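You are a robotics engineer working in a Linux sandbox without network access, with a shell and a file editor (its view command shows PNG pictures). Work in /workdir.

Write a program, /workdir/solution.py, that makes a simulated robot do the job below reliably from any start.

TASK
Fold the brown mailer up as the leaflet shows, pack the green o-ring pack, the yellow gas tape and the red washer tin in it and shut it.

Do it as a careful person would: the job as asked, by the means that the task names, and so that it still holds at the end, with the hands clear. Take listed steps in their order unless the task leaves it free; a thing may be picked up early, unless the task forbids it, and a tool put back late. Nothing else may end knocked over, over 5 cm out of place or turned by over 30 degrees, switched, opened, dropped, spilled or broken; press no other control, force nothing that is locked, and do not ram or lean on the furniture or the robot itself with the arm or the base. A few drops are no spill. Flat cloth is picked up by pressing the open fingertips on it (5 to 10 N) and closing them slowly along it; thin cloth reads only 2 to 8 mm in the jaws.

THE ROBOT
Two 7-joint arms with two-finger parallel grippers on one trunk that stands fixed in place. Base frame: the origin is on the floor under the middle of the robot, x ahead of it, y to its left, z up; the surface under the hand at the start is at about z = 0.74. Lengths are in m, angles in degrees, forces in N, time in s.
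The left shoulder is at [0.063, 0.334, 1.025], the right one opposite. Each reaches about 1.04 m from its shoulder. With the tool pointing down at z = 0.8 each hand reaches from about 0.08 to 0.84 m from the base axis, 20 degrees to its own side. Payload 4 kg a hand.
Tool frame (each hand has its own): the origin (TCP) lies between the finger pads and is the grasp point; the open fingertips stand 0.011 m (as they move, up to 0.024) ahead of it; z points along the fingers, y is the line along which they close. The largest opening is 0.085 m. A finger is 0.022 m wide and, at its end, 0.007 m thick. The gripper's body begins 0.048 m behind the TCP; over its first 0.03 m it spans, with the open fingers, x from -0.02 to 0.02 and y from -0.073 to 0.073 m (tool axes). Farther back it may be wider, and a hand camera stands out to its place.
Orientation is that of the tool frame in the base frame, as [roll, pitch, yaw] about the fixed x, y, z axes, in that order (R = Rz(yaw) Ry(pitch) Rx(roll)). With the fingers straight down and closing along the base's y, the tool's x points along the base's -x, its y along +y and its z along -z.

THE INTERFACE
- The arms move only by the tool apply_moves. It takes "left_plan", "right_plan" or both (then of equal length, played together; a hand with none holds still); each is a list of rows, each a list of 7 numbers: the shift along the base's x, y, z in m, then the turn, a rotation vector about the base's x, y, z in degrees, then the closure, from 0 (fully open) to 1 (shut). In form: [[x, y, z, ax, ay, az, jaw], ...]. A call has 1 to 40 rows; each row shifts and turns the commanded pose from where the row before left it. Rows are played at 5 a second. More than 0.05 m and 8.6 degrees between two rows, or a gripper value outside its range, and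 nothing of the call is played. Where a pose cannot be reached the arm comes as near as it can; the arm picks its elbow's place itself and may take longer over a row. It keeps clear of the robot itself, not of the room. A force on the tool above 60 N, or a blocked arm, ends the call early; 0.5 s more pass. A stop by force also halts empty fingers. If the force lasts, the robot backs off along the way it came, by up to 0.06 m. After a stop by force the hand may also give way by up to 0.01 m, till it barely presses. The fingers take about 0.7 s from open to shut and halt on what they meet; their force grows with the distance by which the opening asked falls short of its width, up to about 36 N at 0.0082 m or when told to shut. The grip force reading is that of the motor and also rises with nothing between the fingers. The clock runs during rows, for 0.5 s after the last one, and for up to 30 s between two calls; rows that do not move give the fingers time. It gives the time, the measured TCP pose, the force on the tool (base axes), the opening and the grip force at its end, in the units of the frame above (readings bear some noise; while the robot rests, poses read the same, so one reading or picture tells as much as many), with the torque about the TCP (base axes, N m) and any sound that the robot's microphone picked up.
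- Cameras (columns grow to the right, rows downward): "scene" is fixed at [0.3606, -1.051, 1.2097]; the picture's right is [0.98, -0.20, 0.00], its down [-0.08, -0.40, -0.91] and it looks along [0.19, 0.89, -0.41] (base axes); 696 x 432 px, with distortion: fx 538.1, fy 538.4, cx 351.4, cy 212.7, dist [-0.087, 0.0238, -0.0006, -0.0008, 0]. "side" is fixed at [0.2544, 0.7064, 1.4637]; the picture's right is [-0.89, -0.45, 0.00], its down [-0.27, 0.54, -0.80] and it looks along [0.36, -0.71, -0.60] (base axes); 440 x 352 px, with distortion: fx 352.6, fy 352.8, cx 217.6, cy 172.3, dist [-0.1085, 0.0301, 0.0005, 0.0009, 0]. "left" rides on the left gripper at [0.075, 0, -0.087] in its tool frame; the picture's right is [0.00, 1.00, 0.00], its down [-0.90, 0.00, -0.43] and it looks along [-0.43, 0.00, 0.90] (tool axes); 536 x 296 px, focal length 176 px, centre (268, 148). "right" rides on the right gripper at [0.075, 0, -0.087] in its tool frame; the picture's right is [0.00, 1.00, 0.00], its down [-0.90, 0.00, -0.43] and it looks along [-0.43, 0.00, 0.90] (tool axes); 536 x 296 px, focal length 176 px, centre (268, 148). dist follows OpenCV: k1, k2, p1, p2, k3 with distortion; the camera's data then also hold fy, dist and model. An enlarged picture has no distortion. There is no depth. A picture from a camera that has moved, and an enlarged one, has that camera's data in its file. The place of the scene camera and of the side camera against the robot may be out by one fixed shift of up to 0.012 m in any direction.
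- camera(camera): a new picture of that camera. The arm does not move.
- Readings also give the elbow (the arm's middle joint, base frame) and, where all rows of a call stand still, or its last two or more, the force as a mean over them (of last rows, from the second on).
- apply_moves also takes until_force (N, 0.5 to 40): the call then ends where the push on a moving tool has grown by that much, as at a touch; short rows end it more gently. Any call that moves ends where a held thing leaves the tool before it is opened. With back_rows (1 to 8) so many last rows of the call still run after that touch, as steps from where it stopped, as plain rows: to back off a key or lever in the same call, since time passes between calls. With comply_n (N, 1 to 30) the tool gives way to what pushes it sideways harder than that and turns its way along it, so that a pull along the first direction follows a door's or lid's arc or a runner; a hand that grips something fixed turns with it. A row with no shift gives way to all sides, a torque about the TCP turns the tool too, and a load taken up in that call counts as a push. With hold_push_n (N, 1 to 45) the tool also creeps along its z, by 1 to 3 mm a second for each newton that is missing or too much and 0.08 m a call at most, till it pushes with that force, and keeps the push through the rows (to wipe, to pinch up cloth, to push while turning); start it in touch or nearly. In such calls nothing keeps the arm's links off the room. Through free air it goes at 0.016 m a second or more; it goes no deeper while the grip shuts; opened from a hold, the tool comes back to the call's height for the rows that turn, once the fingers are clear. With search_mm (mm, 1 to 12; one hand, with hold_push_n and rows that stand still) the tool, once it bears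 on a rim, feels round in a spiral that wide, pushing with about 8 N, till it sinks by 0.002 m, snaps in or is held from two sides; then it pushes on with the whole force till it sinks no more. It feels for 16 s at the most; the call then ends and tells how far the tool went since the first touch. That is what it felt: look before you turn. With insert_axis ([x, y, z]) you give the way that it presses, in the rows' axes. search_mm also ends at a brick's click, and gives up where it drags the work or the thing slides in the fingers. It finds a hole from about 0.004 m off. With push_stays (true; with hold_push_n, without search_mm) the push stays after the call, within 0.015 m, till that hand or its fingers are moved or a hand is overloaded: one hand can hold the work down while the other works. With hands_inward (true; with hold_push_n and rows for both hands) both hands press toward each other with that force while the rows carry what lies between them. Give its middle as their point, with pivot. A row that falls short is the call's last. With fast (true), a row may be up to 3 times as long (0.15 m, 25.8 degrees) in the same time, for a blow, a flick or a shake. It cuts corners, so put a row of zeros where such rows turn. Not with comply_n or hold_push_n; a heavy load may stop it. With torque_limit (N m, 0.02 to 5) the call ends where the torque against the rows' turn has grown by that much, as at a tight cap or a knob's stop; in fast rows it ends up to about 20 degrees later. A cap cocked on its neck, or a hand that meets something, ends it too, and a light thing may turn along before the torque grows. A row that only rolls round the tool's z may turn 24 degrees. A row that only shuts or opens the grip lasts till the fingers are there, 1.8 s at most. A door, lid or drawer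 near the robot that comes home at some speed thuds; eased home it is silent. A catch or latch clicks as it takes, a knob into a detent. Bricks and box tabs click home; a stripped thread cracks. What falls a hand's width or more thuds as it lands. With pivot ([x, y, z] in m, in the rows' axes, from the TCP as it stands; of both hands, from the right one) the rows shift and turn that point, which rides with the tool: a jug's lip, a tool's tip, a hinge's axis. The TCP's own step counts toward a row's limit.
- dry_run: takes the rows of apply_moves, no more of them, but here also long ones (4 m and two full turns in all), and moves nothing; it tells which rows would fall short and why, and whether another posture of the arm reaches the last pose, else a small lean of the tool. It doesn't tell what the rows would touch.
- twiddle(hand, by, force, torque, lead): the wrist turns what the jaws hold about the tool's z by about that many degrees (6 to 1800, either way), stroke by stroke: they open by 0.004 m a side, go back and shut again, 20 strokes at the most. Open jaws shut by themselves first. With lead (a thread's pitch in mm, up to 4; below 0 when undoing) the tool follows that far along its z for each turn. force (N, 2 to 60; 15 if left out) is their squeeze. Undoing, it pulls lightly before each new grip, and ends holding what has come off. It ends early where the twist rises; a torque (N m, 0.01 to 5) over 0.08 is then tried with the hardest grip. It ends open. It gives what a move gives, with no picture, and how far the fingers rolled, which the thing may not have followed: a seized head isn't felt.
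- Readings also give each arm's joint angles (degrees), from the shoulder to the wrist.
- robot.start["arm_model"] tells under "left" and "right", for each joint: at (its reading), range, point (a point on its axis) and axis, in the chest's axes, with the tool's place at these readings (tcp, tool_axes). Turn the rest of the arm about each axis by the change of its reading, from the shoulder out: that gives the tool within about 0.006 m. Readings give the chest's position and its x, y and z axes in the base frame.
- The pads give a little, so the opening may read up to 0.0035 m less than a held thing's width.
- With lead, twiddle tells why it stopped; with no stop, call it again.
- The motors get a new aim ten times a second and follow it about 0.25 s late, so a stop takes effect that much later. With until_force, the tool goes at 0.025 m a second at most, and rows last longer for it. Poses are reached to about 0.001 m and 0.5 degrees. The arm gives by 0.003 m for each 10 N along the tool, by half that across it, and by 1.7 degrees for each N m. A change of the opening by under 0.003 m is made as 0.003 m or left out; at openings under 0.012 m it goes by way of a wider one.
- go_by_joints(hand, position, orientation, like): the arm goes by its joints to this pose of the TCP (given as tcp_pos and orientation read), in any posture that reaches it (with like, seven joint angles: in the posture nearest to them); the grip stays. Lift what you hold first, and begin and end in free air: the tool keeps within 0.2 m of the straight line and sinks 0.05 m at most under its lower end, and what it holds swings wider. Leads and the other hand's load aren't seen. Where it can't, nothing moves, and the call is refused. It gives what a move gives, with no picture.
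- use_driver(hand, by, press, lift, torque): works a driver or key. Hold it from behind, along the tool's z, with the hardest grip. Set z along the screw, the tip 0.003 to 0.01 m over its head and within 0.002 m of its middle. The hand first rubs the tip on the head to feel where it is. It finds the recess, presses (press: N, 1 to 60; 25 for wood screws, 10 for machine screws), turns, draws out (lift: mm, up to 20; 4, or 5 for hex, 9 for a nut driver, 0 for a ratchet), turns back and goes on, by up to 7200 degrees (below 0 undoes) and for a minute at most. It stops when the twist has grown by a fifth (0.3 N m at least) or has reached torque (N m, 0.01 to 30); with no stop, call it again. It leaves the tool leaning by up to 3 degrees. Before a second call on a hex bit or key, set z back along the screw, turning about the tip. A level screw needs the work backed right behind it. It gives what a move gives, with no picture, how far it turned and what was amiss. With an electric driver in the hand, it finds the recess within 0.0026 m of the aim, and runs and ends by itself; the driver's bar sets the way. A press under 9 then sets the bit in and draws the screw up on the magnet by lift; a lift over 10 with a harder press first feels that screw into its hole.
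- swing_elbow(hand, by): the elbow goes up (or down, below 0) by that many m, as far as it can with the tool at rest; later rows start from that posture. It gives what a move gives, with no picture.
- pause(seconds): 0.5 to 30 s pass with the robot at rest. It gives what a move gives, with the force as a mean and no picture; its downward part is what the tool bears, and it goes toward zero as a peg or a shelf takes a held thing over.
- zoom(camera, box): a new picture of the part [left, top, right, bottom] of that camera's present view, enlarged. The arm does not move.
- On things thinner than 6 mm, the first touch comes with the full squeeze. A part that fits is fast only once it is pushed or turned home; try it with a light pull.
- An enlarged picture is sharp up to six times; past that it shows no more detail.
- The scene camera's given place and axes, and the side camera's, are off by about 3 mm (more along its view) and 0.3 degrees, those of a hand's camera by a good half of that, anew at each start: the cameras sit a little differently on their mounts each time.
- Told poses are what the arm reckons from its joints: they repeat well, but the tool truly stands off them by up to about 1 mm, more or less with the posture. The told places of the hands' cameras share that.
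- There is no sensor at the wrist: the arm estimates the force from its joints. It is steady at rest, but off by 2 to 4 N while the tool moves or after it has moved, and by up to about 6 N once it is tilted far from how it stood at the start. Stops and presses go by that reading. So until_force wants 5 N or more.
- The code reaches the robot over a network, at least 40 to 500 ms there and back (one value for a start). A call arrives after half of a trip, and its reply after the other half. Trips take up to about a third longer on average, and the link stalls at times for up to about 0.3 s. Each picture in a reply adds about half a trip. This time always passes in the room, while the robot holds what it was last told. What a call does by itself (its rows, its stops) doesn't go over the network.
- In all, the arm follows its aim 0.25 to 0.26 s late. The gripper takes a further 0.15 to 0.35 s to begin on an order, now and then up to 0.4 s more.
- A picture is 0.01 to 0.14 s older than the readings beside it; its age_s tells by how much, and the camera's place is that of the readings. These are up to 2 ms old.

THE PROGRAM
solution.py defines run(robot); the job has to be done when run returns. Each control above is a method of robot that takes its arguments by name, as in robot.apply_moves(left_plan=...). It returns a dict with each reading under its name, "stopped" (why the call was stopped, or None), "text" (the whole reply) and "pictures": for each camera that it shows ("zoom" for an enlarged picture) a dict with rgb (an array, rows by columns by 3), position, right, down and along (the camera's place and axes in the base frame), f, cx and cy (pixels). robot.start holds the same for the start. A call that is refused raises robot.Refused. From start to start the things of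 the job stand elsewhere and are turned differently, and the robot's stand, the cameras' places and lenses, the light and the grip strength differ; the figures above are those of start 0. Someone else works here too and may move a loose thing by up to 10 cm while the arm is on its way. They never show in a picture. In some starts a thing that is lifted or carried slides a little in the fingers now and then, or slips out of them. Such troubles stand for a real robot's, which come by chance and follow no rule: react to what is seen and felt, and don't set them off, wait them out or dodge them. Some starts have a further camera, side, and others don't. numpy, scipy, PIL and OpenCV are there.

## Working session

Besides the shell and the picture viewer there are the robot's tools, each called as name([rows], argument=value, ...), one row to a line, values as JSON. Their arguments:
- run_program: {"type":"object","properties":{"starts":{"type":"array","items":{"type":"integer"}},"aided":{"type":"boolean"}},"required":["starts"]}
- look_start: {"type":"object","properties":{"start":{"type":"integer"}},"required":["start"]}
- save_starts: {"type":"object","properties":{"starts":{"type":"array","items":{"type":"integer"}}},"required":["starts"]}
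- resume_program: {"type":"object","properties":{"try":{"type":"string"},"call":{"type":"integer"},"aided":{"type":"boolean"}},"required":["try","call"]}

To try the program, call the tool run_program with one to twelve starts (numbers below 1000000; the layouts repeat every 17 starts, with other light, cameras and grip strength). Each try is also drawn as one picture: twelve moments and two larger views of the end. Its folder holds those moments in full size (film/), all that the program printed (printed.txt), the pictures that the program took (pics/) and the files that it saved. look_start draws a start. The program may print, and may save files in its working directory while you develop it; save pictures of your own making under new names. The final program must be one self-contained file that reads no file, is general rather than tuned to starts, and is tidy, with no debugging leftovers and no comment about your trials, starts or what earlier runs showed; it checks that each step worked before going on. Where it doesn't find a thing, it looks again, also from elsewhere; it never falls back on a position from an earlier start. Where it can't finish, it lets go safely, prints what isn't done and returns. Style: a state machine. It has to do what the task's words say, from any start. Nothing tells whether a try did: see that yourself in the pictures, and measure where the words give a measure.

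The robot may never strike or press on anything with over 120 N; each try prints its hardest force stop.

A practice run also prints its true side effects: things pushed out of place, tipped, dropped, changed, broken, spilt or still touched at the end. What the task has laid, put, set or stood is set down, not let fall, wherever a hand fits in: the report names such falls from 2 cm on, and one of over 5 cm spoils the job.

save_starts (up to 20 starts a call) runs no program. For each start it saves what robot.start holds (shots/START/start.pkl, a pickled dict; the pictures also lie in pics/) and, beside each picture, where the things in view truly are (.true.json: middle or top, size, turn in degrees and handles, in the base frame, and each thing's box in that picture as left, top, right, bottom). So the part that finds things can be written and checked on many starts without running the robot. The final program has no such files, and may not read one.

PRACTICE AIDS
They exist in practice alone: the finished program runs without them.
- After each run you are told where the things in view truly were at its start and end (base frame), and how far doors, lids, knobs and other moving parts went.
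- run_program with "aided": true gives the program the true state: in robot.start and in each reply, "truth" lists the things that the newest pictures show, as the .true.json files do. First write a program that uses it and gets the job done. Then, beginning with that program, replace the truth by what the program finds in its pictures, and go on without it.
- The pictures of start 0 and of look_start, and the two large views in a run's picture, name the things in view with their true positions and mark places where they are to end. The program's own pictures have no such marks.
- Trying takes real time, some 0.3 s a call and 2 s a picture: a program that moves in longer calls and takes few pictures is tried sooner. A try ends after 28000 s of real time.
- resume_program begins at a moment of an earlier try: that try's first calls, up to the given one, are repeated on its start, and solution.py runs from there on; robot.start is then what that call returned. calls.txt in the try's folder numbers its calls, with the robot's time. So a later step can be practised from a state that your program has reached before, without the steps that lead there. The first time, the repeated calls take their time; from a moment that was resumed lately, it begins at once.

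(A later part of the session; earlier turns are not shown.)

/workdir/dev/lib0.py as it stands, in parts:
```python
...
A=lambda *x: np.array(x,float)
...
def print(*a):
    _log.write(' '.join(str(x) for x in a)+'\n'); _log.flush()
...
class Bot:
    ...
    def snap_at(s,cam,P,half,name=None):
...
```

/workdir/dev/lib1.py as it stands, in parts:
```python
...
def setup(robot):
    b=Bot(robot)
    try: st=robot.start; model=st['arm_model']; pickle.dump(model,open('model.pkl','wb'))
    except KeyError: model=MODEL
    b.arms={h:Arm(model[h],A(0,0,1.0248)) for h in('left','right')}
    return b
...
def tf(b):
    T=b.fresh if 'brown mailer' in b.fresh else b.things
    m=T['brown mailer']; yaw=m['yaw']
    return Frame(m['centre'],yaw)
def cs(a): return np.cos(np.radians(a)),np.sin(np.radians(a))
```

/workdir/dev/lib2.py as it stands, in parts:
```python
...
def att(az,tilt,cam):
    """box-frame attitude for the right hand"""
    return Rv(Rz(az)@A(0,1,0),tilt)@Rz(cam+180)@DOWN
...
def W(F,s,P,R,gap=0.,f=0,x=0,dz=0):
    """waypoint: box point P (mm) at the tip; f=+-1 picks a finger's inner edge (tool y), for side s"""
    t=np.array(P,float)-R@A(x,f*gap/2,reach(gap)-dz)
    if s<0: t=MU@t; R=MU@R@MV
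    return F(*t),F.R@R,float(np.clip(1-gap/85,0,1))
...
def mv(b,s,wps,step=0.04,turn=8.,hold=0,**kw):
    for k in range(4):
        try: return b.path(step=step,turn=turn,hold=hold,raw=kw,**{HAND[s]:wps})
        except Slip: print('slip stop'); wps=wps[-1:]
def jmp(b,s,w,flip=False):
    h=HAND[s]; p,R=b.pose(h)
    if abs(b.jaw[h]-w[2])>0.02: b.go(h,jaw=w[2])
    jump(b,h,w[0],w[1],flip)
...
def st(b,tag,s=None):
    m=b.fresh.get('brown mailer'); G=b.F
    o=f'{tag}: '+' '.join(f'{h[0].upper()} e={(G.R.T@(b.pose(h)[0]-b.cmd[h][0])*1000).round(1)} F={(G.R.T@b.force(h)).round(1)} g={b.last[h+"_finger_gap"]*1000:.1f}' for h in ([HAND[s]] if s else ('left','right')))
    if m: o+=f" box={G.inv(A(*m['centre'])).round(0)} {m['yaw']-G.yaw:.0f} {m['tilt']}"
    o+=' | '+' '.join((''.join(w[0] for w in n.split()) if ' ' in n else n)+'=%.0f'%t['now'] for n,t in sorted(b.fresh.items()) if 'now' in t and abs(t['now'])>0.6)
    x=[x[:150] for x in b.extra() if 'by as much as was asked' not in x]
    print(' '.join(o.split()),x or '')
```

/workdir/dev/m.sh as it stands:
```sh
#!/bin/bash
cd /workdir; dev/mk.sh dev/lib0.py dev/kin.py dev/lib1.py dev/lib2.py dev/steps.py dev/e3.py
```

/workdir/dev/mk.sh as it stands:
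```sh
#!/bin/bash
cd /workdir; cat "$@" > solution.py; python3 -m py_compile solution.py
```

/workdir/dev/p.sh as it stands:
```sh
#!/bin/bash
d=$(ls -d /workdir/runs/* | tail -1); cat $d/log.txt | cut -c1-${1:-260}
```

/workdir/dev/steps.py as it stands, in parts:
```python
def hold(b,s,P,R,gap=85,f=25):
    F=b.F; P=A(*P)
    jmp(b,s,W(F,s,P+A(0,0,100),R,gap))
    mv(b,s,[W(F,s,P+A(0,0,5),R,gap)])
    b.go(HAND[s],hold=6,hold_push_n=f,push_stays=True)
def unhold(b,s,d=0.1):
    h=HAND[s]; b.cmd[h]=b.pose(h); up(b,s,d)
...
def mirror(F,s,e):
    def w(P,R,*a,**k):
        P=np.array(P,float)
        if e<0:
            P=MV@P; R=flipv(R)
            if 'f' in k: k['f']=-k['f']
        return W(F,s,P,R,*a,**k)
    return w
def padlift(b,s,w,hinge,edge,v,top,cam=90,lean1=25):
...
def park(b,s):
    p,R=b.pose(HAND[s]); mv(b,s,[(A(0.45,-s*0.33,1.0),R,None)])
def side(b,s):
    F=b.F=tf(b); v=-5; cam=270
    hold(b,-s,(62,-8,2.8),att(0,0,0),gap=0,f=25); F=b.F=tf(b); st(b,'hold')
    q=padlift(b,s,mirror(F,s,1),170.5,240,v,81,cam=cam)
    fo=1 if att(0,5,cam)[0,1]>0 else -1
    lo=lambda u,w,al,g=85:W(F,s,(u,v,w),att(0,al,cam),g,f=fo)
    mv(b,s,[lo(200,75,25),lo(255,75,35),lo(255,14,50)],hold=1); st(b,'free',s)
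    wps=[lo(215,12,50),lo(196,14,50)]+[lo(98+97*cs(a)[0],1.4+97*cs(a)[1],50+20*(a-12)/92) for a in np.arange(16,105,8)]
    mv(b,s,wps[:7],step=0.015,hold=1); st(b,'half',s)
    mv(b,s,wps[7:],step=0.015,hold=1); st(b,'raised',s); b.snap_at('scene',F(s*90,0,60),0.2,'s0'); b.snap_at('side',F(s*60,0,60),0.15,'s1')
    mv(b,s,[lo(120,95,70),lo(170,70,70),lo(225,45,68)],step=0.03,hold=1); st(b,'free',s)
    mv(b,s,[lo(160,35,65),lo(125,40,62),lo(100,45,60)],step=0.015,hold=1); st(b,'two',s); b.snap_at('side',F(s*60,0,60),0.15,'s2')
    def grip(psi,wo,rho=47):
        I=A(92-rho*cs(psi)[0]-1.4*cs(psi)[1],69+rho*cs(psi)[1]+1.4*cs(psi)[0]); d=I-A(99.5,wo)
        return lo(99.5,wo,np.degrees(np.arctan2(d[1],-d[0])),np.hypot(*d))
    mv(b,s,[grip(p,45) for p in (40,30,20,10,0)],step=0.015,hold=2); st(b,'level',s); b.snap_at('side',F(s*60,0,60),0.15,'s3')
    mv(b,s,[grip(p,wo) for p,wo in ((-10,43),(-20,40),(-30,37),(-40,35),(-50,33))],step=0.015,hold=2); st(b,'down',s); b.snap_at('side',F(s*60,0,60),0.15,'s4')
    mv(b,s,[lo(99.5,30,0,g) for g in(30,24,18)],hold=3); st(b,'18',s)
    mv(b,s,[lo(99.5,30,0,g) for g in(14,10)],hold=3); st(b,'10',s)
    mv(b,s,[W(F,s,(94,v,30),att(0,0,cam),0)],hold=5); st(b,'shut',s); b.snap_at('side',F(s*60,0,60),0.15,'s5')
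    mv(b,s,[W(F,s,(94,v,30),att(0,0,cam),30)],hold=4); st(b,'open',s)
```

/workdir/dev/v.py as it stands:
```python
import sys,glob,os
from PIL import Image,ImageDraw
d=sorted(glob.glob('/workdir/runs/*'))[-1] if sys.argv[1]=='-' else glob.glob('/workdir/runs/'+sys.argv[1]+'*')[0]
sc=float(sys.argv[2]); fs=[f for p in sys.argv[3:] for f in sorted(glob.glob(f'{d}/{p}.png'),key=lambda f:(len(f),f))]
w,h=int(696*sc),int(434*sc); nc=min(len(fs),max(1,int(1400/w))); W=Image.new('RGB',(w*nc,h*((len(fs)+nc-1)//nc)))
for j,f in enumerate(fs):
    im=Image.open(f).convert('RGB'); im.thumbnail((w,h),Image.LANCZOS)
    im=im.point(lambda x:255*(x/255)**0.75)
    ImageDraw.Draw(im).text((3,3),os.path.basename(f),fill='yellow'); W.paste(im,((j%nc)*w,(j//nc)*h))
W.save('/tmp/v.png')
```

resume_program(try="026_start1", call=70, aided=true)

```text
start 1: the program ran to its end; ended at 300 s after 39 calls; force stops 0; side effects: none; picture: runs/027_start1/film.png
truly, at the start (base frame, m): brown mailer middle [0.564, -0.061, 0.741], turned -89.0 degrees; green o-ring pack middle [0.703, -0.289, 0.748], turned 65.0 degrees; brown mailer inside top [0.568, -0.061, 0.743], turned -89.0 degrees; yellow gas tape middle [0.573, -0.407, 0.748], turned -91.0 degrees; red washer tin middle [0.624, 0.303, 0.748], turned 99.0 degrees; brown mailer left front ear middle [0.469, 0.058, 0.741], turned to -0.0 degrees (shut 90.0, open 0.0); brown mailer left outer wall middle [0.561, 0.072, 0.741], turned to -0.0 degrees (shut 90.0, open 0.0); brown mailer left wall top middle [0.56, 0.11, 0.741], turned to 0.0 degrees (shut 90.0, open 0.0); brown mailer left inner wall middle [0.559, 0.147, 0.741], turned to 0.0 degrees (shut 90.0, open 0.0); brown mailer front wall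 middle [0.47, -0.063, 0.741], turned to 0.0 degrees (shut 90.0, open 0.0); brown mailer right inner wall middle [0.568, -0.269, 0.741], turned to 0.0 degrees (shut 90.0, open 0.0); brown mailer right front ear middle [0.474, -0.184, 0.741], turned to -0.0 degrees (shut 90.0, open 0.0); brown mailer right wall top middle [0.568, -0.232, 0.741], turned to 0.0 degrees (shut 90.0, open 0.0); brown mailer right outer wall middle [0.567, -0.194, 0.741], turned to -0.0 degrees (shut 90.0, open 0.0); brown mailer left back ear middle [0.653, 0.062, 0.741], turned to 0.0 degrees (shut 90.0, open 0.0); brown mailer back wall middle [0.657, -0.059, 0.741], turned to -0.0 degrees (shut 90.0, open 0.0)
truly, at the end (base frame, m): brown mailer middle [0.532, -0.003, 0.741], turned -91.0 degrees; green o-ring pack middle [0.703, -0.289, 0.748], turned 65.0 degrees; brown mailer inside top [0.536, -0.003, 0.743], turned -91.0 degrees; yellow gas tape middle [0.573, -0.407, 0.748], turned -91.0 degrees; red washer tin middle [0.624, 0.303, 0.748], turned 99.0 degrees; brown mailer left inner wall middle [0.536, 0.205, 0.742], turned to 0.1 degrees (shut 90.0, open 0.0); brown mailer left lid wing middle [0.626, 0.108, 0.864], turned to 0.0 degrees (shut 90.0, open 0.0); brown mailer left wall top middle [0.535, 0.168, 0.742], turned to 0.2 degrees (shut 90.0, open 0.0); brown mailer left outer wall middle [0.534, 0.13, 0.742], turned to 0.0 degrees (shut 90.0, open 0.0); brown mailer left back ear middle [0.576, 0.093, 0.78], turned to 85.8 degrees (shut 90.0, open 0.0); brown mailer left front ear middle [0.495, 0.094, 0.779], turned to 88.3 degrees (shut 90.0, open 0.0); brown mailer right inner wall middle [0.527, -0.211, 0.743], turned to 1.1 degrees (shut 90.0, open 0.0); brown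 mailer lid middle [0.624, -0.005, 0.864], turned to -0.2 degrees (shut 90.0, open 0.0); brown mailer tuck flap middle [0.647, -0.005, 0.949], turned to -0.0 degrees (shut 90.0, open 0.0); brown mailer right lid wing middle [0.621, -0.118, 0.864], turned to -0.0 degrees (shut 90.0, open 0.0); brown mailer right wall top middle [0.528, -0.174, 0.742], turned to 1.0 degrees (shut 90.0, open 0.0)
truly, parts that move: brown mailer left front ear turns from 90 (shut) to 0 (open) degrees: -0 at the start, -55.1 to 171 on the way, 88.3 at the end; brown mailer left outer wall turns from 90 (shut) to 0 (open) degrees: -0 at the start, -0 to -0 on the way, 0 at the end; brown mailer left wall top turns from 90 (shut) to 0 (open) degrees: 0 at the start, 0 to 0.2 on the way, 0.2 at the end; brown mailer left inner wall turns from 90 (shut) to 0 (open) degrees: 0 at the start, 0 to 0.1 on the way, 0.1 at the end; brown mailer front wall turns from 90 (shut) to 0 (open) degrees: 0 at the start, 0 to 156.2 on the way, 80.3 at the end; brown mailer right inner wall turns from 90 (shut) to 0 (open) degrees: 0 at the start, 0 to 1.3 on the way, 1.1 at the end; brown mailer right front ear turns from 90 (shut) to 0 (open) degrees: -0 at the start, -61.1 to 165.6 on the way, 85.6 at the end; brown mailer right wall top turns from 90 (shut) to 0 (open) degrees: 0 at the start, 0 to 4.2 on the way, 1 at the end
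```

```bash
cd /workdir; dev/p.sh; python3 dev/v.py - 0.66 's?' 'fail'
```

```text
behind: R e=[-0.6 0.1 0.4] F=[ 2.5 -0.9 -2. ] g=0.0 box=[0. 0. 1.] 0 0 | bw=82 fw=89 lbe=-28 lfe=-26 rbe=-11 rfe=-10 riw=1 rwt=1 
170: R e=[-0.2 0.2 0.5] F=[ 2.7 0.3 -1. ] g=0.0 box=[0. 0. 1.] 0 0 | bw=82 fw=81 lbe=-28 lfe=-26 rbe=-11 rfe=166 riw=1 rwt=1 
free: R e=[0.2 0.5 0.6] F=[ 0.8 0.4 -1.2] g=0.0 box=[0. 0. 1.] 0 0 | bw=82 fw=80 lbe=-28 lfe=-26 rbe=-11 rfe=86 riw=1 rwt=1 
behind: R e=[0.2 0.5 0.2] F=[ 2.3 -1.4 -1.6] g=0.0 box=[0. 0. 1.] 0 0 | bw=82 fw=80 lbe=-28 lfe=-26 rbe=-11 rfe=86 riw=1 rwt=1 
170: R e=[0.2 0.5 0.5] F=[ 1.4 -1.4 -1.1] g=0.0 box=[0. 0. 1.] 0 0 | bw=79 fw=80 lbe=-28 lfe=-26 rbe=167 rfe=86 rwt=1 
free: R e=[-0. 1.4 -0. ] F=[ 1.8 -0.2 -0.2] g=0.0 box=[0. 0. 1.] 0 0 | bw=79 fw=80 lbe=-28 lfe=-26 rbe=89 rfe=86 riw=1 rwt=1 
unhold: L e=[ -0.9 -1.2 -10.8] F=[ 0.1 1.6 -0.1] g=85.3 R e=[-0.8 1.2 -0.6] F=[ 0.8 -0.6 -0.3] g=0.0 box=[0. 0. 1.] 0 0 | bw=79 lfe=-26 rbe=89 rfe=86 riw=1 rwt=1 
behind: L e=[ 0.6 -0.5 -0.6] F=[-1.6 1.5 0.5] g=0.0 box=[1. 2. 1.] 0 0 | bw=79 fw=86 lbe=-28 lfe=-24 rbe=89 rfe=86 
170: L e=[ 0.2 0.1 -0.2] F=[-1. 2.9 -0.8] g=0.0 box=[1. 2. 1.] 0 0 | bw=79 fw=81 lbe=-28 lfe=171 rbe=89 rfe=86 
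free: L e=[ 0.3 -0.3 -0.7] F=[ 0.5 1.6 -0.4] g=0.0 box=[1. 2. 1.] 0 0 | bw=79 fw=80 lbe=-28 lfe=88 rbe=89 rfe=86 
behind: L e=[-3.4 2.9 1.7] F=[-5.7 4.4 2.1] g=0.0 box=[ 0. -1. 1.] 0 0 | bw=85 fw=80 lbe=-30 lfe=88 rbe=89 rfe=86 
170: L e=[ 0.7 -0.3 0.7] F=[-0.6 -0.8 0.2] g=0.0 box=[ 0. -1. 1.] 0 0 | bw=75 fw=80 lbe=166 lfe=88 rbe=89 rfe=86 
free: L e=[ 0.1 -0.5 0.1] F=[-0.8 0.9 -0.4] g=0.0 box=[0. 0. 1.] 0 0 | bw=75 fw=80 lbe=86 lfe=88 rbe=89 rfe=86 
unhold: L e=[ 0.1 0.2 -0.7] F=[-1.6 2.3 0.3] g=0.0 R e=[ 0.2 -2.3 -11.9] F=[ 0.8 -1.9 -0.9] g=85.3 box=[0. 0. 1.] 0 0 | lbe=86 lfe=88 riw=1 rwt=1 
end: L e=[ 0.1 0.2 -0.7] F=[-1.6 2.3 0.3] g=0.0 R e=[ 0.2 -2.3 -11.9] F=[ 0.8 -1.9 -0.9] g=85.3 box=[0. 0. 1.] 0 0 | lbe=86 lfe=88 riw=1 rwt=1 
calls 39
```

View /tmp/v.png

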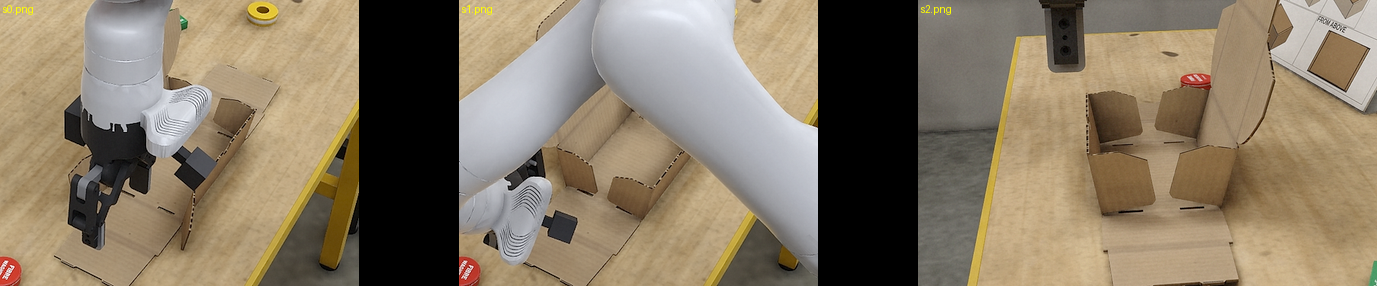

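```bash
cd /workdir; grep -l "level" runs/*/log.txt; for f in $(grep -l "level" runs/*/log.txt); do cut -c1-230 $f | tail -16; done; python3 dev/v.py 022 0.66 's?' 'fail'
```

```text
runs/025_start1/log.txt
calls 16
hold: L e=[0. 0. 0.] F=[-4.4 -4.5 18.8] g=0.0 R e=[ 1.3 -2.1 -10.7] F=[ 1.3 -1.1 -0.3] g=85.3 box=[0. 0. 1.] 0 0 | bw=60 fw=70 lbe=86 lfe=89 rbe=85 rfe=86 
preload -0.2: R e=[5.6 1. 0.4] F=[ 8.5 -1.7 1. ] g=85.6 box=[0. 0. 1.] 0 0 | bw=60 fw=70 lbe=86 lfe=89 rbe=85 rfe=86 
lifted: R e=[ 1.1 0.4 -0.2] F=[ 2.6 -1.8 0.2] g=85.3 box=[0. 0. 1.] 0 0 | bw=60 fw=70 lbe=86 lfe=89 rbe=85 rfe=86 riw=60 row=8 rwt=12 
free: R e=[ 0. 0.1 -0.3] F=[ 2.3 -1.9 -1.8] g=85.3 box=[0. 0. 1.] 0 0 | bw=60 fw=70 lbe=86 lfe=89 rfe=86 riw=28 
half: R e=[1.2 0.5 0.4] F=[ 3.6 0.6 -2.5] g=85.3 box=[0. 1. 1.] 0 0 | bw=60 fw=70 lbe=86 lfe=89 rbe=85 rfe=86 riw=38 row=37 rwt=5 
raised: R e=[ 0.6 -0. 0.7] F=[ 1.8 -0.5 1.3] g=85.3 box=[0. 1. 1.] 0 0 | bw=60 fw=70 lbe=86 lfe=89 rbe=97 rfe=100 riw=42 row=94 rwt=7 
free: R e=[ 0.9 0.1 -0.2] F=[ 0.3 -1.4 0.4] g=85.3 box=[0. 1. 1.] 0 0 | bw=60 fw=70 lbe=86 lfe=89 rbe=85 rfe=86 riw=29 row=46 rwt=1 
two: R e=[0.2 0.2 0.1] F=[ 1.7 -0.2 0.3] g=85.3 box=[0. 1. 1.] 0 0 | bw=60 fw=70 lbe=86 lfe=89 rbe=90 rfe=90 riw=40 row=90 rwt=5 
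level: R e=[-0.1 0.4 0.8] F=[ 2.1 -0.9 0.5] g=60.0 box=[0. 1. 1.] 0 0 | bw=60 fw=69 lbe=86 lfe=89 rbe=99 rfe=104 riw=80 row=95 rwt=13 
down: R e=[-1.3 0.3 16.3] F=[ 3.7 -7.8 30.8] g=40.8 box=[0. 1. 1.] 0 0 | bw=60 fw=69 lbe=86 lfe=89 rbe=90 rfe=90 riw=118 row=90 rwt=7 
18: R e=[-9.5 0.7 15.5] F=[-8.1 -4.4 25.9] g=38.8 box=[0. 1. 1.] 0 0 | bw=61 fw=70 lbe=86 lfe=89 rbe=90 rfe=89 riw=114 row=90 rwt=16 
10: R e=[-12.7 0.6 14.8] F=[-11.8 -3.3 24.5] g=37.6 box=[0. 1. 1.] 0 0 | bw=61 fw=70 lbe=86 lfe=89 rbe=90 rfe=90 riw=114 row=90 rwt=18 
shut: R e=[-11.9 0.6 15. ] F=[-11.6 -3.2 24.7] g=37.2 box=[0. 1. 1.] 0 0 | bw=61 fw=70 lbe=86 lfe=89 rbe=90 rfe=90 riw=113 row=90 rwt=19 
open: R e=[-11.4 0.6 16.1] F=[-8. -3.8 25.7] g=36.9 box=[0. 1. 1.] 0 0 | bw=62 fw=70 lbe=86 lfe=89 rbe=90 rfe=90 riw=113 row=90 rwt=20 
calls 43
```

```bash
cd /workdir; cat >> dev/steps.py <<'E'
def nudge(b,s,e,top=98):
    F=b.F=tf(b)
    R=att(45,60,90) if e>0 else att(-20,45,270)
    def q(th,off=0,u=78):
        c,sn=cs(th); r=52
        return W(F,s,(u,e*(59+r*c+(1.4+9+off)*sn),1.4+r*sn-(10+off)*c),R)
    P=A(170,e*150,90)
    jmp(b,s,W(F,s,P+A(60,0,80),R))
    mv(b,s,[W(F,s,P,R),q(70,8,110),q(70,8),q(70)],hold=1); st(b,'at',s)
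    for t in (85,92,top):
        mv(b,s,[q(t)],step=0.005,hold=2); st(b,str(t),s)
    mv(b,s,[q(75)],step=0.005,hold=2); st(b,'back',s)
    mv(b,s,[W(F,s,P,R),W(F,s,P+A(60,0,80),R)]); st(b,'free',s)
E
cat > dev/e3.py <<'E'
def main(robot):
    b=setup(robot); F=b.F=tf(b)
    park(b,-1); park(b,1)
    hold(b,-1,(20,-12,2.8),att(0,0,270),f=20)
    nudge(b,1,-1); nudge(b,1,1)
    b.snap_at('scene',F(0,0,50),0.25,'s2'); st(b,'end')
    unhold(b,-1,0.2); st(b,'unhold')
    print('calls',b.n)
    side(b,1)
    print('calls',b.n)
E
dev/m.sh; tail -1 runs/027_start1/calls.txt
```

```text
109 300.0 s zoom
```

resume_program(try="027_start1", call=109, aided=true)

```text
start 1: the program crashed; ended at 351 s after 15 calls; force stops 0; side effects: mailer is still touched; picture: runs/028_start1/film.png
truly, at the start (base frame, m): brown mailer middle [0.564, -0.061, 0.741], turned -89.0 degrees; green o-ring pack middle [0.703, -0.289, 0.748], turned 65.0 degrees; brown mailer inside top [0.568, -0.061, 0.743], turned -89.0 degrees; yellow gas tape middle [0.573, -0.407, 0.748], turned -91.0 degrees; red washer tin middle [0.624, 0.303, 0.748], turned 99.0 degrees; brown mailer left front ear middle [0.469, 0.058, 0.741], turned to -0.0 degrees (shut 90.0, open 0.0); brown mailer left outer wall middle [0.561, 0.072, 0.741], turned to -0.0 degrees (shut 90.0, open 0.0); brown mailer left wall top middle [0.56, 0.11, 0.741], turned to 0.0 degrees (shut 90.0, open 0.0); brown mailer left inner wall middle [0.559, 0.147, 0.741], turned to 0.0 degrees (shut 90.0, open 0.0); brown mailer front wall middle [0.47, -0.063, 0.741], turned to 0.0 degrees (shut 90.0, open 0.0); brown mailer right inner wall middle [0.568, -0.269, 0.741], turned to 0.0 degrees (shut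 90.0, open 0.0); brown mailer right front ear middle [0.474, -0.184, 0.741], turned to -0.0 degrees (shut 90.0, open 0.0); brown mailer right wall top middle [0.568, -0.232, 0.741], turned to 0.0 degrees (shut 90.0, open 0.0); brown mailer right outer wall middle [0.567, -0.194, 0.741], turned to -0.0 degrees (shut 90.0, open 0.0); brown mailer left back ear middle [0.653, 0.062, 0.741], turned to 0.0 degrees (shut 90.0, open 0.0); brown mailer back wall middle [0.657, -0.059, 0.741], turned to -0.0 degrees (shut 90.0, open 0.0)
truly, at the end (base frame, m): brown mailer middle [0.536, -0.004, 0.741], turned -90.0 degrees; green o-ring pack middle [0.703, -0.289, 0.748], turned 65.0 degrees; brown mailer inside top [0.54, -0.004, 0.743], turned -90.0 degrees; yellow gas tape middle [0.573, -0.407, 0.748], turned -91.0 degrees; red washer tin middle [0.624, 0.303, 0.748], turned 99.0 degrees; brown mailer front wall middle [0.477, -0.004, 0.776], turned to 89.6 degrees (shut 90.0, open 0.0); brown mailer left front ear middle [0.503, 0.092, 0.775], turned to 87.5 degrees (shut 90.0, open 0.0); brown mailer back wall middle [0.603, -0.004, 0.775], turned to 77.1 degrees (shut 90.0, open 0.0); brown mailer left back ear middle [0.577, 0.093, 0.78], turned to 85.5 degrees (shut 90.0, open 0.0); brown mailer left outer wall middle [0.536, 0.129, 0.742], turned to 0.0 degrees (shut 90.0, open 0.0); brown mailer right front ear middle [0.503, -0.101, 0.775], turned to 85.3 degrees (shut 90.0, open 0.0); brown mailer right back ear middle [0.577, -0.101, 0.78], turned to 85.5 degrees (shut 90.0, open 0.0); brown mailer lid middle [0.624, -0.004, 0.865], turned to -0.5 degrees (shut 90.0, open 0.0); brown mailer left wall top middle [0.536, 0.167, 0.742], turned to 0.2 degrees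 (shut 90.0, open 0.0); brown mailer right outer wall middle [0.536, -0.137, 0.742], turned to 0.0 degrees (shut 90.0, open 0.0); brown mailer left lid wing middle [0.624, 0.109, 0.865], turned to 0.0 degrees (shut 90.0, open 0.0)
truly, parts that move: brown mailer left front ear turns from 90 (shut) to 0 (open) degrees: -0 at the start, -25.5 to 170.6 on the way, 87.5 at the end; brown mailer left outer wall turns from 90 (shut) to 0 (open) degrees: -0 at the start, -0 to -0 on the way, 0 at the end; brown mailer left wall top turns from 90 (shut) to 0 (open) degrees: 0 at the start, 0 to 0.2 on the way, 0.2 at the end; brown mailer left inner wall turns from 90 (shut) to 0 (open) degrees: 0 at the start, 0 to 0.1 on the way, 0.1 at the end; brown mailer front wall turns from 90 (shut) to 0 (open) degrees: 0 at the start, 0 to 92.3 on the way, 89.6 at the end; brown mailer right inner wall turns from 90 (shut) to 0 (open) degrees: 0 at the start, 0 to 1.1 on the way, 1.1 at the end; brown mailer right front ear turns from 90 (shut) to 0 (open) degrees: -0 at the start, -10 to 165.6 on the way, 85.3 at the end; brown mailer right wall top turns from 90 (shut) to 0 (open) degrees: 0 at the start, 0 to 1 on the way, 0.9 at the end
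Traceback (most recent call last):
  File "solution.py", line 19, in run
    try: main(robot)
         ~~~~^^^^^^^
  File "solution.py", line 316, in main
    nudge(b,1,-1); nudge(b,1,1)
                   ~~~~~^^^^^^^
  File "solution.py", line 306, in nudge
    jmp(b,s,W(F,s,P+A(60,0,80),R))
    ~~~^^^^^^^^^^^^^^^^^^^^^^^^^^^
  File "solution.py", line 185, in jmp
    jump(b,h,w[0],w[1],flip)
    ~~~~^^^^^^^^^^^^^^^^^^^^
  File "solution.py", line 147, in jump
    r=b.call('go_by_joints',hand=h,position=[float(x) for x in p],orientation=[float(x) for x in Rot.from_matrix(R).as_euler('xyz',degrees=True)],like=[float(x) for x in q])
  File "solution.py", line 40, in call
    return s.absorb(getattr(s.r,name)(**k))
                    ~~~~~~~~~~~~~~~~~^^^^^
Refused: it found no way there; nothing moved
```

```bash
cd /workdir; dev/p.sh; python3 dev/v.py - 0.66 's?' 'fail'
```

```text
at: R e=[ 0.1 0.4 -0.1] F=[ 1.8 -1.5 -1.8] g=0.0 box=[0. 0. 1.] 0 0 | bw=77 fw=79 lbe=86 lfe=88 rbe=86 rfe=85 rwt=1 
85: R e=[ 0.2 0.1 -0.1] F=[ 2. -1.2 -1.4] g=0.0 box=[0. 0. 1.] 0 0 | bw=77 fw=88 lbe=86 lfe=88 rbe=86 rfe=85 rwt=1 
92: R e=[ 1. -0.3 -0.6] F=[ 0.9 -2.3 -1.5] g=0.0 box=[-0. 1. 1.] 0 0 | bw=77 fw=92 lbe=86 lfe=88 rbe=86 rfe=85 rwt=1 
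98: R e=[ 0.4 -1.4 0. ] F=[ 0.1 -4.4 0.2] g=0.0 box=[1. 4. 1.] 1 0 | bw=77 fw=92 lbe=86 lfe=88 rbe=86 rfe=85 rwt=1 
back: R e=[ 0.1 0.4 -0. ] F=[ 1.7 0.5 -0.8] g=0.0 box=[1. 4. 1.] 1 0 | bw=77 fw=90 lbe=86 lfe=88 rbe=86 rfe=85 rwt=1 
free: R e=[ 0.8 -0.9 -0.4] F=[ 0.7 -0.3 -1.2] g=0.0 box=[1. 4. 1.] 1 0 | bw=77 fw=90 lbe=86 lfe=88 rbe=86 rfe=85 Traceback (most recent call last):
  File "/workdir/dev/v.py", line 5, in <module>
    w,h=int(696*sc),int(434*sc); nc=min(len(fs),max(1,int(1400/w))); W=Image.new('RGB',(w*nc,h*((len(fs)+nc-1)//nc)))
                                                                                                ~~~~~~~~~~~~~~^^~~
ZeroDivisionError: integer division or modulo by zero
```

```bash
cd /workdir; python3 - <<'E'
s=open('dev/steps.py').read()
s=s.replace("R=att(45,60,90) if e>0 else att(-20,45,270)","R=att(10,70,90) if e>0 else att(-20,45,270)")
s=s.replace("P=A(170,e*150,90)\n    jmp(b,s,W(F,s,P+A(60,0,80),R))","P=A(170,e*120,70)\n    jmp(b,s,W(F,s,P+A(60,0,80),R))")
s=s.replace("def nudge(b,s,e,top=98)","def nudge(b,s,e,top=95)").replace("for t in (85,92,top)","for t in (85,90,top)")
open('dev/steps.py','w').write(s)
E
cat > dev/e3.py <<'E'
def main(robot):
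    b=setup(robot); F=b.F=tf(b)
    nudge(b,1,1)
    b.snap_at('scene',F(0,0,50),0.25,'s7'); st(b,'end')
    unhold(b,-1,0.2); st(b,'unhold')
    print('calls',b.n)
    side(b,1)
    print('calls',b.n)
E
dev/m.sh; tail -3 runs/028_start1/calls.txt
```

```text
121 346.6 s apply_moves
122 348.6 s apply_moves
123 350.8 s apply_moves
```

resume_program(try="028_start1", call=123, aided=true)

```text
start 1: the program ran to its end; ended at 438 s after 39 calls; force stops 0; side effects: mailer is still touched; mailer right side is still touched; mailer right roll is still touched; mailer right inner is still touched; picture: runs/029_start1/film.png
truly, at the start (base frame, m): brown mailer middle [0.564, -0.061, 0.741], turned -89.0 degrees; green o-ring pack middle [0.703, -0.289, 0.748], turned 65.0 degrees; brown mailer inside top [0.568, -0.061, 0.743], turned -89.0 degrees; yellow gas tape middle [0.573, -0.407, 0.748], turned -91.0 degrees; red washer tin middle [0.624, 0.303, 0.748], turned 99.0 degrees; brown mailer left front ear middle [0.469, 0.058, 0.741], turned to -0.0 degrees (shut 90.0, open 0.0); brown mailer left outer wall middle [0.561, 0.072, 0.741], turned to -0.0 degrees (shut 90.0, open 0.0); brown mailer left wall top middle [0.56, 0.11, 0.741], turned to 0.0 degrees (shut 90.0, open 0.0); brown mailer left inner wall middle [0.559, 0.147, 0.741], turned to 0.0 degrees (shut 90.0, open 0.0); brown mailer front wall middle [0.47, -0.063, 0.741], turned to 0.0 degrees (shut 90.0, open 0.0); brown mailer right inner wall middle [0.568, -0.269, 0.741], turned to 0.0 degrees (shut 90.0, open 0.0); brown mailer right front ear middle [0.474, -0.184, 0.741], turned to -0.0 degrees (shut 90.0, open 0.0); brown mailer right wall top middle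 [0.568, -0.232, 0.741], turned to 0.0 degrees (shut 90.0, open 0.0); brown mailer right outer wall middle [0.567, -0.194, 0.741], turned to -0.0 degrees (shut 90.0, open 0.0); brown mailer left back ear middle [0.653, 0.062, 0.741], turned to 0.0 degrees (shut 90.0, open 0.0); brown mailer back wall middle [0.657, -0.059, 0.741], turned to -0.0 degrees (shut 90.0, open 0.0)
truly, at the end (base frame, m): brown mailer middle [0.536, -0.004, 0.741], turned -91.0 degrees; green o-ring pack middle [0.703, -0.289, 0.748], turned 65.0 degrees; brown mailer inside top [0.54, -0.004, 0.743], turned -91.0 degrees; yellow gas tape middle [0.573, -0.407, 0.748], turned -91.0 degrees; red washer tin middle [0.624, 0.303, 0.748], turned 99.0 degrees; brown mailer right wall top middle [0.535, -0.126, 0.81], turned to 16.2 degrees (shut 90.0, open 0.0); brown mailer right inner wall middle [0.535, -0.102, 0.837], turned to 48.5 degrees (shut 90.0, open 0.0); brown mailer right outer wall middle [0.535, -0.114, 0.774], turned to 70.7 degrees (shut 90.0, open 0.0); brown mailer left front ear middle [0.503, 0.093, 0.776], turned to 86.1 degrees (shut 90.0, open 0.0); brown mailer right front ear middle [0.501, -0.1, 0.776], turned to 87.4 degrees (shut 90.0, open 0.0); brown mailer right back ear middle [0.572, -0.101, 0.777], turned to 86.0 degrees (shut 90.0, open 0.0); brown mailer left back ear middle [0.574, 0.092, 0.777], turned to 85.5 degrees (shut 90.0, open 0.0); brown mailer left outer wall middle [0.537, 0.129, 0.742], turned to 0.0 degrees (shut 90.0, open 0.0); brown mailer front wall middle [0.476, -0.004, 0.776], turned to 87.4 degrees (shut 90.0, open 0.0); brown mailer right lid wing middle [0.609, -0.118, 0.867], turned to 0.1 degrees (shut 90.0, open 0.0); brown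 mailer back wall middle [0.599, -0.005, 0.776], turned to 83.6 degrees (shut 90.0, open 0.0)
truly, parts that move: brown mailer left front ear turns from 90 (shut) to 0 (open) degrees: -0 at the start, -0 to 88.2 on the way, 86.1 at the end; brown mailer left outer wall turns from 90 (shut) to 0 (open) degrees: -0 at the start, -0 to -0 on the way, 0 at the end; brown mailer left wall top turns from 90 (shut) to 0 (open) degrees: 0 at the start, 0 to 0.2 on the way, 0.2 at the end; brown mailer left inner wall turns from 90 (shut) to 0 (open) degrees: 0 at the start, 0 to 0.1 on the way, 0.1 at the end; brown mailer front wall turns from 90 (shut) to 0 (open) degrees: 0 at the start, 0 to 92.3 on the way, 87.4 at the end; brown mailer right inner wall turns from 90 (shut) to 0 (open) degrees: 0 at the start, -6.3 to 49.2 on the way, 48.5 at the end; brown mailer right front ear turns from 90 (shut) to 0 (open) degrees: -0 at the start, -0 to 90.7 on the way, 87.4 at the end; brown mailer right wall top turns from 90 (shut) to 0 (open) degrees: 0 at the start, -12.1 to 31.8 on the way, 16.2 at the end
```

```bash
cd /workdir; dev/p.sh; python3 dev/v.py - 0.5 's?' 'fail'
```

```text
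at: R e=[1.5 0.3 0. ] F=[ 1.8 0.3 -1.4] g=0.0 box=[0. 0. 1.] 0 0 | bw=77 fw=90 lbe=86 lfe=87 rbe=86 rfe=85 rwt=1 
85: R e=[1.1 0.9 0.3] F=[ 2.6 -0.5 -0.1] g=0.0 box=[0. 0. 1.] 0 0 | bw=87 fw=90 lbe=86 lfe=87 rbe=86 rfe=85 rwt=1 
90: R e=[1.3 0.1 0.1] F=[ 2. 1.1 -0.5] g=0.0 box=[0. 0. 1.] 0 0 | bw=92 fw=90 lbe=86 lfe=87 rbe=86 rfe=85 rwt=1 
95: R e=[1.6 3.1 0.1] F=[ 2.8 5.1 -0.7] g=0.0 box=[-0. -1. 1.] 0 0 | bw=92 fw=90 lbe=86 lfe=87 rbe=86 rfe=85 rwt=1 
back: R e=[ 1. 0.3 -0.5] F=[ 2.2 -0.7 -0.7] g=0.0 box=[-0. -1. 1.] 0 0 | bw=90 fw=90 lbe=86 lfe=87 rbe=86 rfe=85 rwt=1 
free: R e=[ 0.4 -0. -0.1] F=[ 2.5 -0.6 -0.2] g=0.0 box=[-0. -1. 1.] 0 0 | bw=90 fw=90 lbe=86 lfe=87 rbe=86 rfe=85 
end: L e=[ 0.2 -0.4 -0.1] F=[-1.6 -2.3 20.1] g=86.0 R e=[ 0.4 -0. -0.1] F=[ 2.5 -0.6 -0.2] g=0.0 box=[-0. -1. 1.] 0 0 | bw=90 fw=90 lbe=86 lfe=87 rbe=86 rfe=85 
unhold: L e=[ -1.5 -2.9 -11.7] F=[0.2 1.3 0.1] g=84.8 R e=[ 0.5 0.4 -0.5] F=[ 2. -0.6 -0.9] g=0.0 box=[-0. -1. 1.] 0 0 | bw=90 fw=89 lbe=86 lfe=86 rbe=86 rfe=85 riw=1 
calls 10
hold: L e=[0. 0. 0.] F=[-2.9 -4.5 18.4] g=0.0 R e=[ 0.5 -0.2 0.1] F=[ 1.7 -0.1 -0.9] g=0.0 box=[0. 0. 1.] 0 0 | bw=84 fw=89 lbe=86 lfe=86 rfe=85 
preload 0.2: R e=[ 5.9 0.9 -0.2] F=[ 9.1 -1.8 3. ] g=85.6 box=[0. 0. 1.] -1 0 | bw=84 fw=89 lbe=86 lfe=86 rbe=86 rfe=85 riw=1 rwt=1 
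lifted: R e=[-0.4 0. -0.4] F=[ 1.3 -0.7 -0.2] g=85.3 box=[0. 0. 1.] -1 0 | bw=84 fw=89 lbe=86 lfe=86 rbe=86 rfe=85 riw=22 row=26 rwt=16 
free: R e=[-0.3 0.5 -0.3] F=[ 2.2 -1.6 -0.6] g=85.3 box=[0. 0. 1.] -1 0 | bw=84 fw=89 lbe=86 lfe=86 rfe=85 riw=9 row=6 rwt=4 
half: R e=[ 0.2 -0. -0. ] F=[ 4. 1.2 -0.2] g=85.3 box=[0. 0. 1.] -1 0 | bw=84 fw=89 lbe=86 lfe=86 rbe=86 rfe=85 riw=13 row=43 rwt=9 
raised: R e=[ 0.9 0.6 -0.1] F=[ 4.7 -0.1 0.1] g=85.3 box=[0. 0. 1.] -1 0 | bw=84 fw=88 lbe=86 lfe=86 rfe=90 riw=22 row=90 rwt=32 
free: R e=[-0.2 0.1 -0.7] F=[ 1.3 0.1 -0.9] g=85.3 box=[0. 0. 1.] -1 0 | bw=84 fw=88 lbe=86 lfe=86 rfe=85 riw=10 row=45 rwt=13 
two: R e=[0.2 2.1 4.5] F=[ 3.2 -1. 9.9] g=86.3 box=[0. 0. 1.] -1 0 | bw=84 fw=88 lbe=86 lfe=86 rbe=89 rfe=90 riw=-4 row=89 rwt=-12 
slip stop
level: R e=[ 2. 2.6 12.2] F=[ 8.8 -3.7 24.2] g=64.3 box=[0. 0. 1.] -1 0 | bw=84 fw=87 lbe=86 lfe=86 rbe=90 rfe=91 riw=9 row=90 rwt=4 
down: R e=[-1.2 3.1 18.7] F=[ 2. -4.7 33. ] g=61.2 box=[0. 0. 1.] -1 0 | bw=84 fw=87 lbe=86 lfe=86 rbe=89 rfe=89 riw=45 row=86 rwt=3 
18: R e=[ 1.1 3.2 17.4] F=[ 7.6 -5.4 32. ] g=62.0 box=[0. 0. 1.] -1 0 | bw=84 fw=87 lbe=86 lfe=86 rbe=87 rfe=88 riw=48 row=76 rwt=12 
10: R e=[ 2.7 2.9 15.1] F=[ 8.8 -5.2 28.9] g=62.0 box=[0. 0. 1.] -1 0 | bw=84 fw=87 lbe=86 lfe=86 rbe=86 rfe=87 riw=49 row=71 rwt=16 
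shut: R e=[ 3.7 3. 15.1] F=[ 9.1 -5. 29.5] g=62.0 box=[0. 0. 1.] -1 0 | bw=84 fw=87 lbe=86 lfe=86 rbe=86 rfe=87 riw=49 row=71 rwt=16 
open: R e=[ 4.5 3.5 17.2] F=[10.1 -6.9 34.2] g=60.8 box=[0. 0. 1.] -1 0 | bw=84 fw=87 lbe=86 lfe=86 rbe=86 rfe=87 riw=48 row=71 rwt=16 
calls 39
```

```bash
cd /workdir; python3 - <<'E'
s=open('dev/steps.py').read()
old=s[s.index("def side("):s.index("def nudge(")]
new='''def side(b,s):
    F=b.F=tf(b); v=-8; cam=270
    q=padlift(b,s,mirror(F,s,1),170.5,240,v,81,cam=cam)
    fo=1 if att(0,5,cam)[0,1]>0 else -1
    lo=lambda u,w,al,g=85:W(F,s,(u,v,w),att(0,al,cam),g,f=fo)
    hi=lambda u,w,al,g:W(F,s,(u,v,w),att(0,al,cam),g,f=-fo)
    mv(b,s,[lo(200,75,25),lo(255,75,35),lo(255,14,50)],hold=1); st(b,'free',s)
    wps=[lo(215,12,50),lo(196,14,50)]+[lo(98+97*cs(a)[0],1.4+97*cs(a)[1],50+20*(a-12)/92) for a in np.arange(16,105,8)]
    mv(b,s,wps,step=0.015,hold=1); st(b,'raised',s); b.snap_at('scene',F(s*90,0,60),0.2,'s0')
    mv(b,s,[lo(75,96,70,g) for g in np.linspace(85,0,8)],hold=2); st(b,'closed',s)
    mv(b,s,[lo(66,95,50,0),lo(60,91,25,0),lo(58,84,0,0)],step=0.01,hold=1); st(b,'over',s); b.snap_at('side',F(s*60,0,60),0.15,'s1')
    mv(b,s,[hi(58,84,0,g) for g in np.linspace(0,70,8)],hold=2); st(b,'straddle',s); b.snap_at('side',F(s*60,0,60),0.15,'s2')
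    mv(b,s,[hi(54,68,0,64),hi(54,58,0,52)],step=0.005,hold=2); st(b,'level',s)
    mv(b,s,[hi(56,48,0,45),hi(60,40,0,40)],step=0.005,hold=2); st(b,'down',s); b.snap_at('side',F(s*60,0,60),0.15,'s3')
    mv(b,s,[lo(99.5,30,0,g) for g in(34,28)],step=0.005,hold=3); st(b,'28',s)
    mv(b,s,[lo(99.5,28,0,g) for g in(24,18)],hold=3); st(b,'18',s); b.snap_at('side',F(s*60,0,60),0.15,'s4')
    mv(b,s,[lo(99.5,28,0,g) for g in(14,10)],hold=3); st(b,'10',s)
    mv(b,s,[W(F,s,(94,v,28),att(0,0,cam),0)],hold=5); st(b,'shut',s); b.snap_at('side',F(s*60,0,60),0.15,'s5')
    mv(b,s,[W(F,s,(94,v,28),att(0,0,cam),30)],hold=4); st(b,'open',s)
'''
open('dev/steps.py','w').write(s.replace(old,new))
E
cat > dev/e3.py <<'E'
def main(robot):
    b=setup(robot); F=b.F=tf(b)
    hold(b,-1,(66,-10,2.8),att(0,6,270),gap=0,f=25); st(b,'hold')
    side(b,1)
    print('calls',b.n)
E
dev/m.sh
```

```text
(no output)
```

resume_program(try="029_start1", call=133, aided=true)

```text
start 1: the program ran to its end; ended at 429 s after 30 calls; force stops 0; side effects: mailer is still touched; mailer right inner is still touched; mailer left front ear is still touched; picture: runs/030_start1/film.png
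truly, at the start (base frame, m): brown mailer middle [0.564, -0.061, 0.741], turned -89.0 degrees; green o-ring pack middle [0.703, -0.289, 0.748], turned 65.0 degrees; brown mailer inside top [0.568, -0.061, 0.743], turned -89.0 degrees; yellow gas tape middle [0.573, -0.407, 0.748], turned -91.0 degrees; red washer tin middle [0.624, 0.303, 0.748], turned 99.0 degrees; brown mailer left front ear middle [0.469, 0.058, 0.741], turned to -0.0 degrees (shut 90.0, open 0.0); brown mailer left outer wall middle [0.561, 0.072, 0.741], turned to -0.0 degrees (shut 90.0, open 0.0); brown mailer left wall top middle [0.56, 0.11, 0.741], turned to 0.0 degrees (shut 90.0, open 0.0); brown mailer left inner wall middle [0.559, 0.147, 0.741], turned to 0.0 degrees (shut 90.0, open 0.0); brown mailer front wall middle [0.47, -0.063, 0.741], turned to 0.0 degrees (shut 90.0, open 0.0); brown mailer right inner wall middle [0.568, -0.269, 0.741], turned to 0.0 degrees (shut 90.0, open 0.0); brown mailer right front ear middle [0.474, -0.184, 0.741], turned to -0.0 degrees (shut 90.0, open 0.0); brown mailer right wall top middle [0.568, -0.232, 0.741], turned to 0.0 degrees (shut 90.0, open 0.0); brown mailer right outer wall middle [0.567, -0.194, 0.741], turned to -0.0 degrees (shut 90.0, open 0.0); brown mailer left back ear middle [0.653, 0.062, 0.741], turned to 0.0 degrees (shut 90.0, open 0.0); brown mailer back wall middle [0.657, -0.059, 0.741], turned to -0.0 degrees (shut 90.0, open 0.0)
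truly, at the end (base frame, m): brown mailer middle [0.533, 0.0, 0.741], turned -90.0 degrees; green o-ring pack middle [0.703, -0.289, 0.748], turned 65.0 degrees; brown mailer inside top [0.537, 0.0, 0.743], turned -90.0 degrees; yellow gas tape middle [0.573, -0.407, 0.748], turned -91.0 degrees; red washer tin middle [0.624, 0.303, 0.748], turned 99.0 degrees; brown mailer right outer wall middle [0.533, -0.099, 0.776], turned to 89.1 degrees (shut 90.0, open 0.0); brown mailer right wall top middle [0.533, -0.096, 0.811], turned to 84.2 degrees (shut 90.0, open 0.0); brown mailer right inner wall middle [0.533, -0.085, 0.778], turned to 82.9 degrees (shut 90.0, open 0.0); brown mailer right front ear middle [0.499, -0.095, 0.775], turned to 89.5 degrees (shut 90.0, open 0.0); brown mailer right back ear middle [0.567, -0.095, 0.776], turned to 89.5 degrees (shut 90.0, open 0.0); brown mailer left front ear middle [0.498, 0.103, 0.775], turned to 72.9 degrees (shut 90.0, open 0.0); brown mailer left back ear middle [0.567, 0.099, 0.776], turned to 81.8 degrees (shut 90.0, open 0.0); brown mailer left outer wall middle [0.533, 0.133, 0.742], turned to 0.0 degrees (shut 90.0, open 0.0); brown mailer front wall middle [0.473, 0.0, 0.776], turned to 88.2 degrees (shut 90.0, open 0.0); brown mailer back wall middle [0.593, 0.0, 0.776], turned to 88.0 degrees (shut 90.0, open 0.0); brown mailer right lid wing middle [0.597, -0.113, 0.868], turned to 0.1 degrees (shut 90.0, open 0.0)
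truly, parts that move: brown mailer left front ear turns from 90 (shut) to 0 (open) degrees: -0 at the start, -0 to 88.4 on the way, 72.9 at the end; brown mailer left outer wall turns from 90 (shut) to 0 (open) degrees: -0 at the start, -0 to 0.7 on the way, 0 at the end; brown mailer left wall top turns from 90 (shut) to 0 (open) degrees: 0 at the start, 0 to 0.5 on the way, 0.5 at the end; brown mailer left inner wall turns from 90 (shut) to 0 (open) degrees: 0 at the start, 0 to 0.1 on the way, 0.1 at the end; brown mailer front wall turns from 90 (shut) to 0 (open) degrees: 0 at the start, 0 to 92.3 on the way, 88.2 at the end; brown mailer right inner wall turns from 90 (shut) to 0 (open) degrees: 0 at the start, 0 to 82.9 on the way, 82.9 at the end; brown mailer right front ear turns from 90 (shut) to 0 (open) degrees: -0 at the start, -0 to 90 on the way, 89.5 at the end; brown mailer right wall top turns from 90 (shut) to 0 (open) degrees: 0 at the start, 0 to 98.2 on the way, 84.2 at the end
```

```bash
cd /workdir; dev/p.sh | sed 's/l[bf]e=[0-9]* //g'; python3 dev/v.py - 0.5 's?' 'fail'
```

```text
hold: L e=[0. 0. 0.] F=[-1.7 2. 22.8] g=0.0 R e=[ 0.1 -0.4 0.4] F=[ 1.4 -0.9 -0.8] g=0.0 box=[-0. -1. 1.] 0 0 | bw=90 fw=92 rbe=86 rfe=85 
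preload 0.5: R e=[ 5.6 1.2 -0.4] F=[ 8.4 -0.4 1.1] g=85.6 box=[0. 0. 1.] 0 0 | bw=90 fw=92 rbe=86 rfe=85 riw=1 rwt=1 
lifted: R e=[ 0.9 1.3 -0.6] F=[ 2. -2.5 -0.2] g=85.3 box=[0. 0. 2.] 0 0 | bw=90 fw=92 rbe=86 rfe=86 riw=33 row=10 rwt=36 
free: R e=[ 0.6 1.2 -0.2] F=[ 1.8 -0.7 -1.2] g=85.3 box=[0. 0. 2.] 0 0 | bw=90 fw=92 low=1 rfe=86 riw=13 rwt=13 
raised: R e=[ 0.4 0.1 -0.3] F=[ 2.9 -1.3 1.5] g=85.6 box=[-9. -2. 1.] 0 0 | bw=88 fw=88 rbe=89 rfe=89 riw=26 row=82 rwt=30 
closed: R e=[ 0.6 0.4 -0.4] F=[ 0.9 -1.6 1.7] g=0.0 box=[-9. -2. 1.] 0 0 | bw=88 fw=88 rbe=90 rfe=90 riw=18 row=90 rwt=20 
over: R e=[0. 0.6 2.1] F=[ 0.1 -1.9 3.6] g=0.0 box=[-9. -2. 1.] 0 0 | bw=88 fw=88 rbe=90 rfe=90 riw=32 row=90 rwt=40 
straddle: R e=[0.1 0.1 0.7] F=[-0.2 -1.3 2.3] g=70.0 box=[-9. -2. 1.] 0 0 | bw=88 fw=88 rbe=89 rfe=89 riw=32 row=86 rwt=50 
level: R e=[0. 0.4 0.5] F=[ 0.3 -1.8 1.9] g=52.4 box=[-9. -2. 1.] 0 0 | bw=88 fw=88 rbe=89 rfe=89 riw=30 row=88 rwt=85 
down: R e=[-1.3 0.5 -0.2] F=[-1.9 -1.3 1.6] g=40.0 box=[-9. -2. 1.] 0 0 | bw=88 fw=88 rbe=89 rfe=89 riw=44 row=89 rwt=98 
28: R e=[-1.3 0.5 0.4] F=[-4.2 -0.8 0.5] g=28.8 box=[-9. -2. 1.] 0 0 | bw=88 fw=88 rbe=90 rfe=90 riw=64 row=89 rwt=98 
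18: R e=[-5.7 0.6 2.5] F=[-8.2 -0.1 4.4] g=21.6 box=[-5. -1. 1.] 0 0 | bw=88 fw=88 rbe=90 rfe=90 riw=68 row=89 rwt=95 
10: R e=[-7.4 0.4 2.8] F=[-9.2 -0.9 3.9] g=19.6 box=[-4. -1. 1.] 0 0 | bw=88 fw=88 rbe=90 rfe=90 riw=78 row=89 rwt=88 
shut: R e=[-6.8 0.4 3. ] F=[-9.1 -1. 4.1] g=19.2 box=[-4. -1. 1.] 0 0 | bw=88 fw=88 rbe=90 rfe=90 riw=79 row=89 rwt=87 
open: R e=[-1.2 0.2 0.9] F=[-3. -1.3 3.1] g=30.8 box=[-4. -1. 1.] 0 0 | bw=88 fw=88 rbe=90 rfe=90 riw=83 row=89 rwt=84 
calls 30
```

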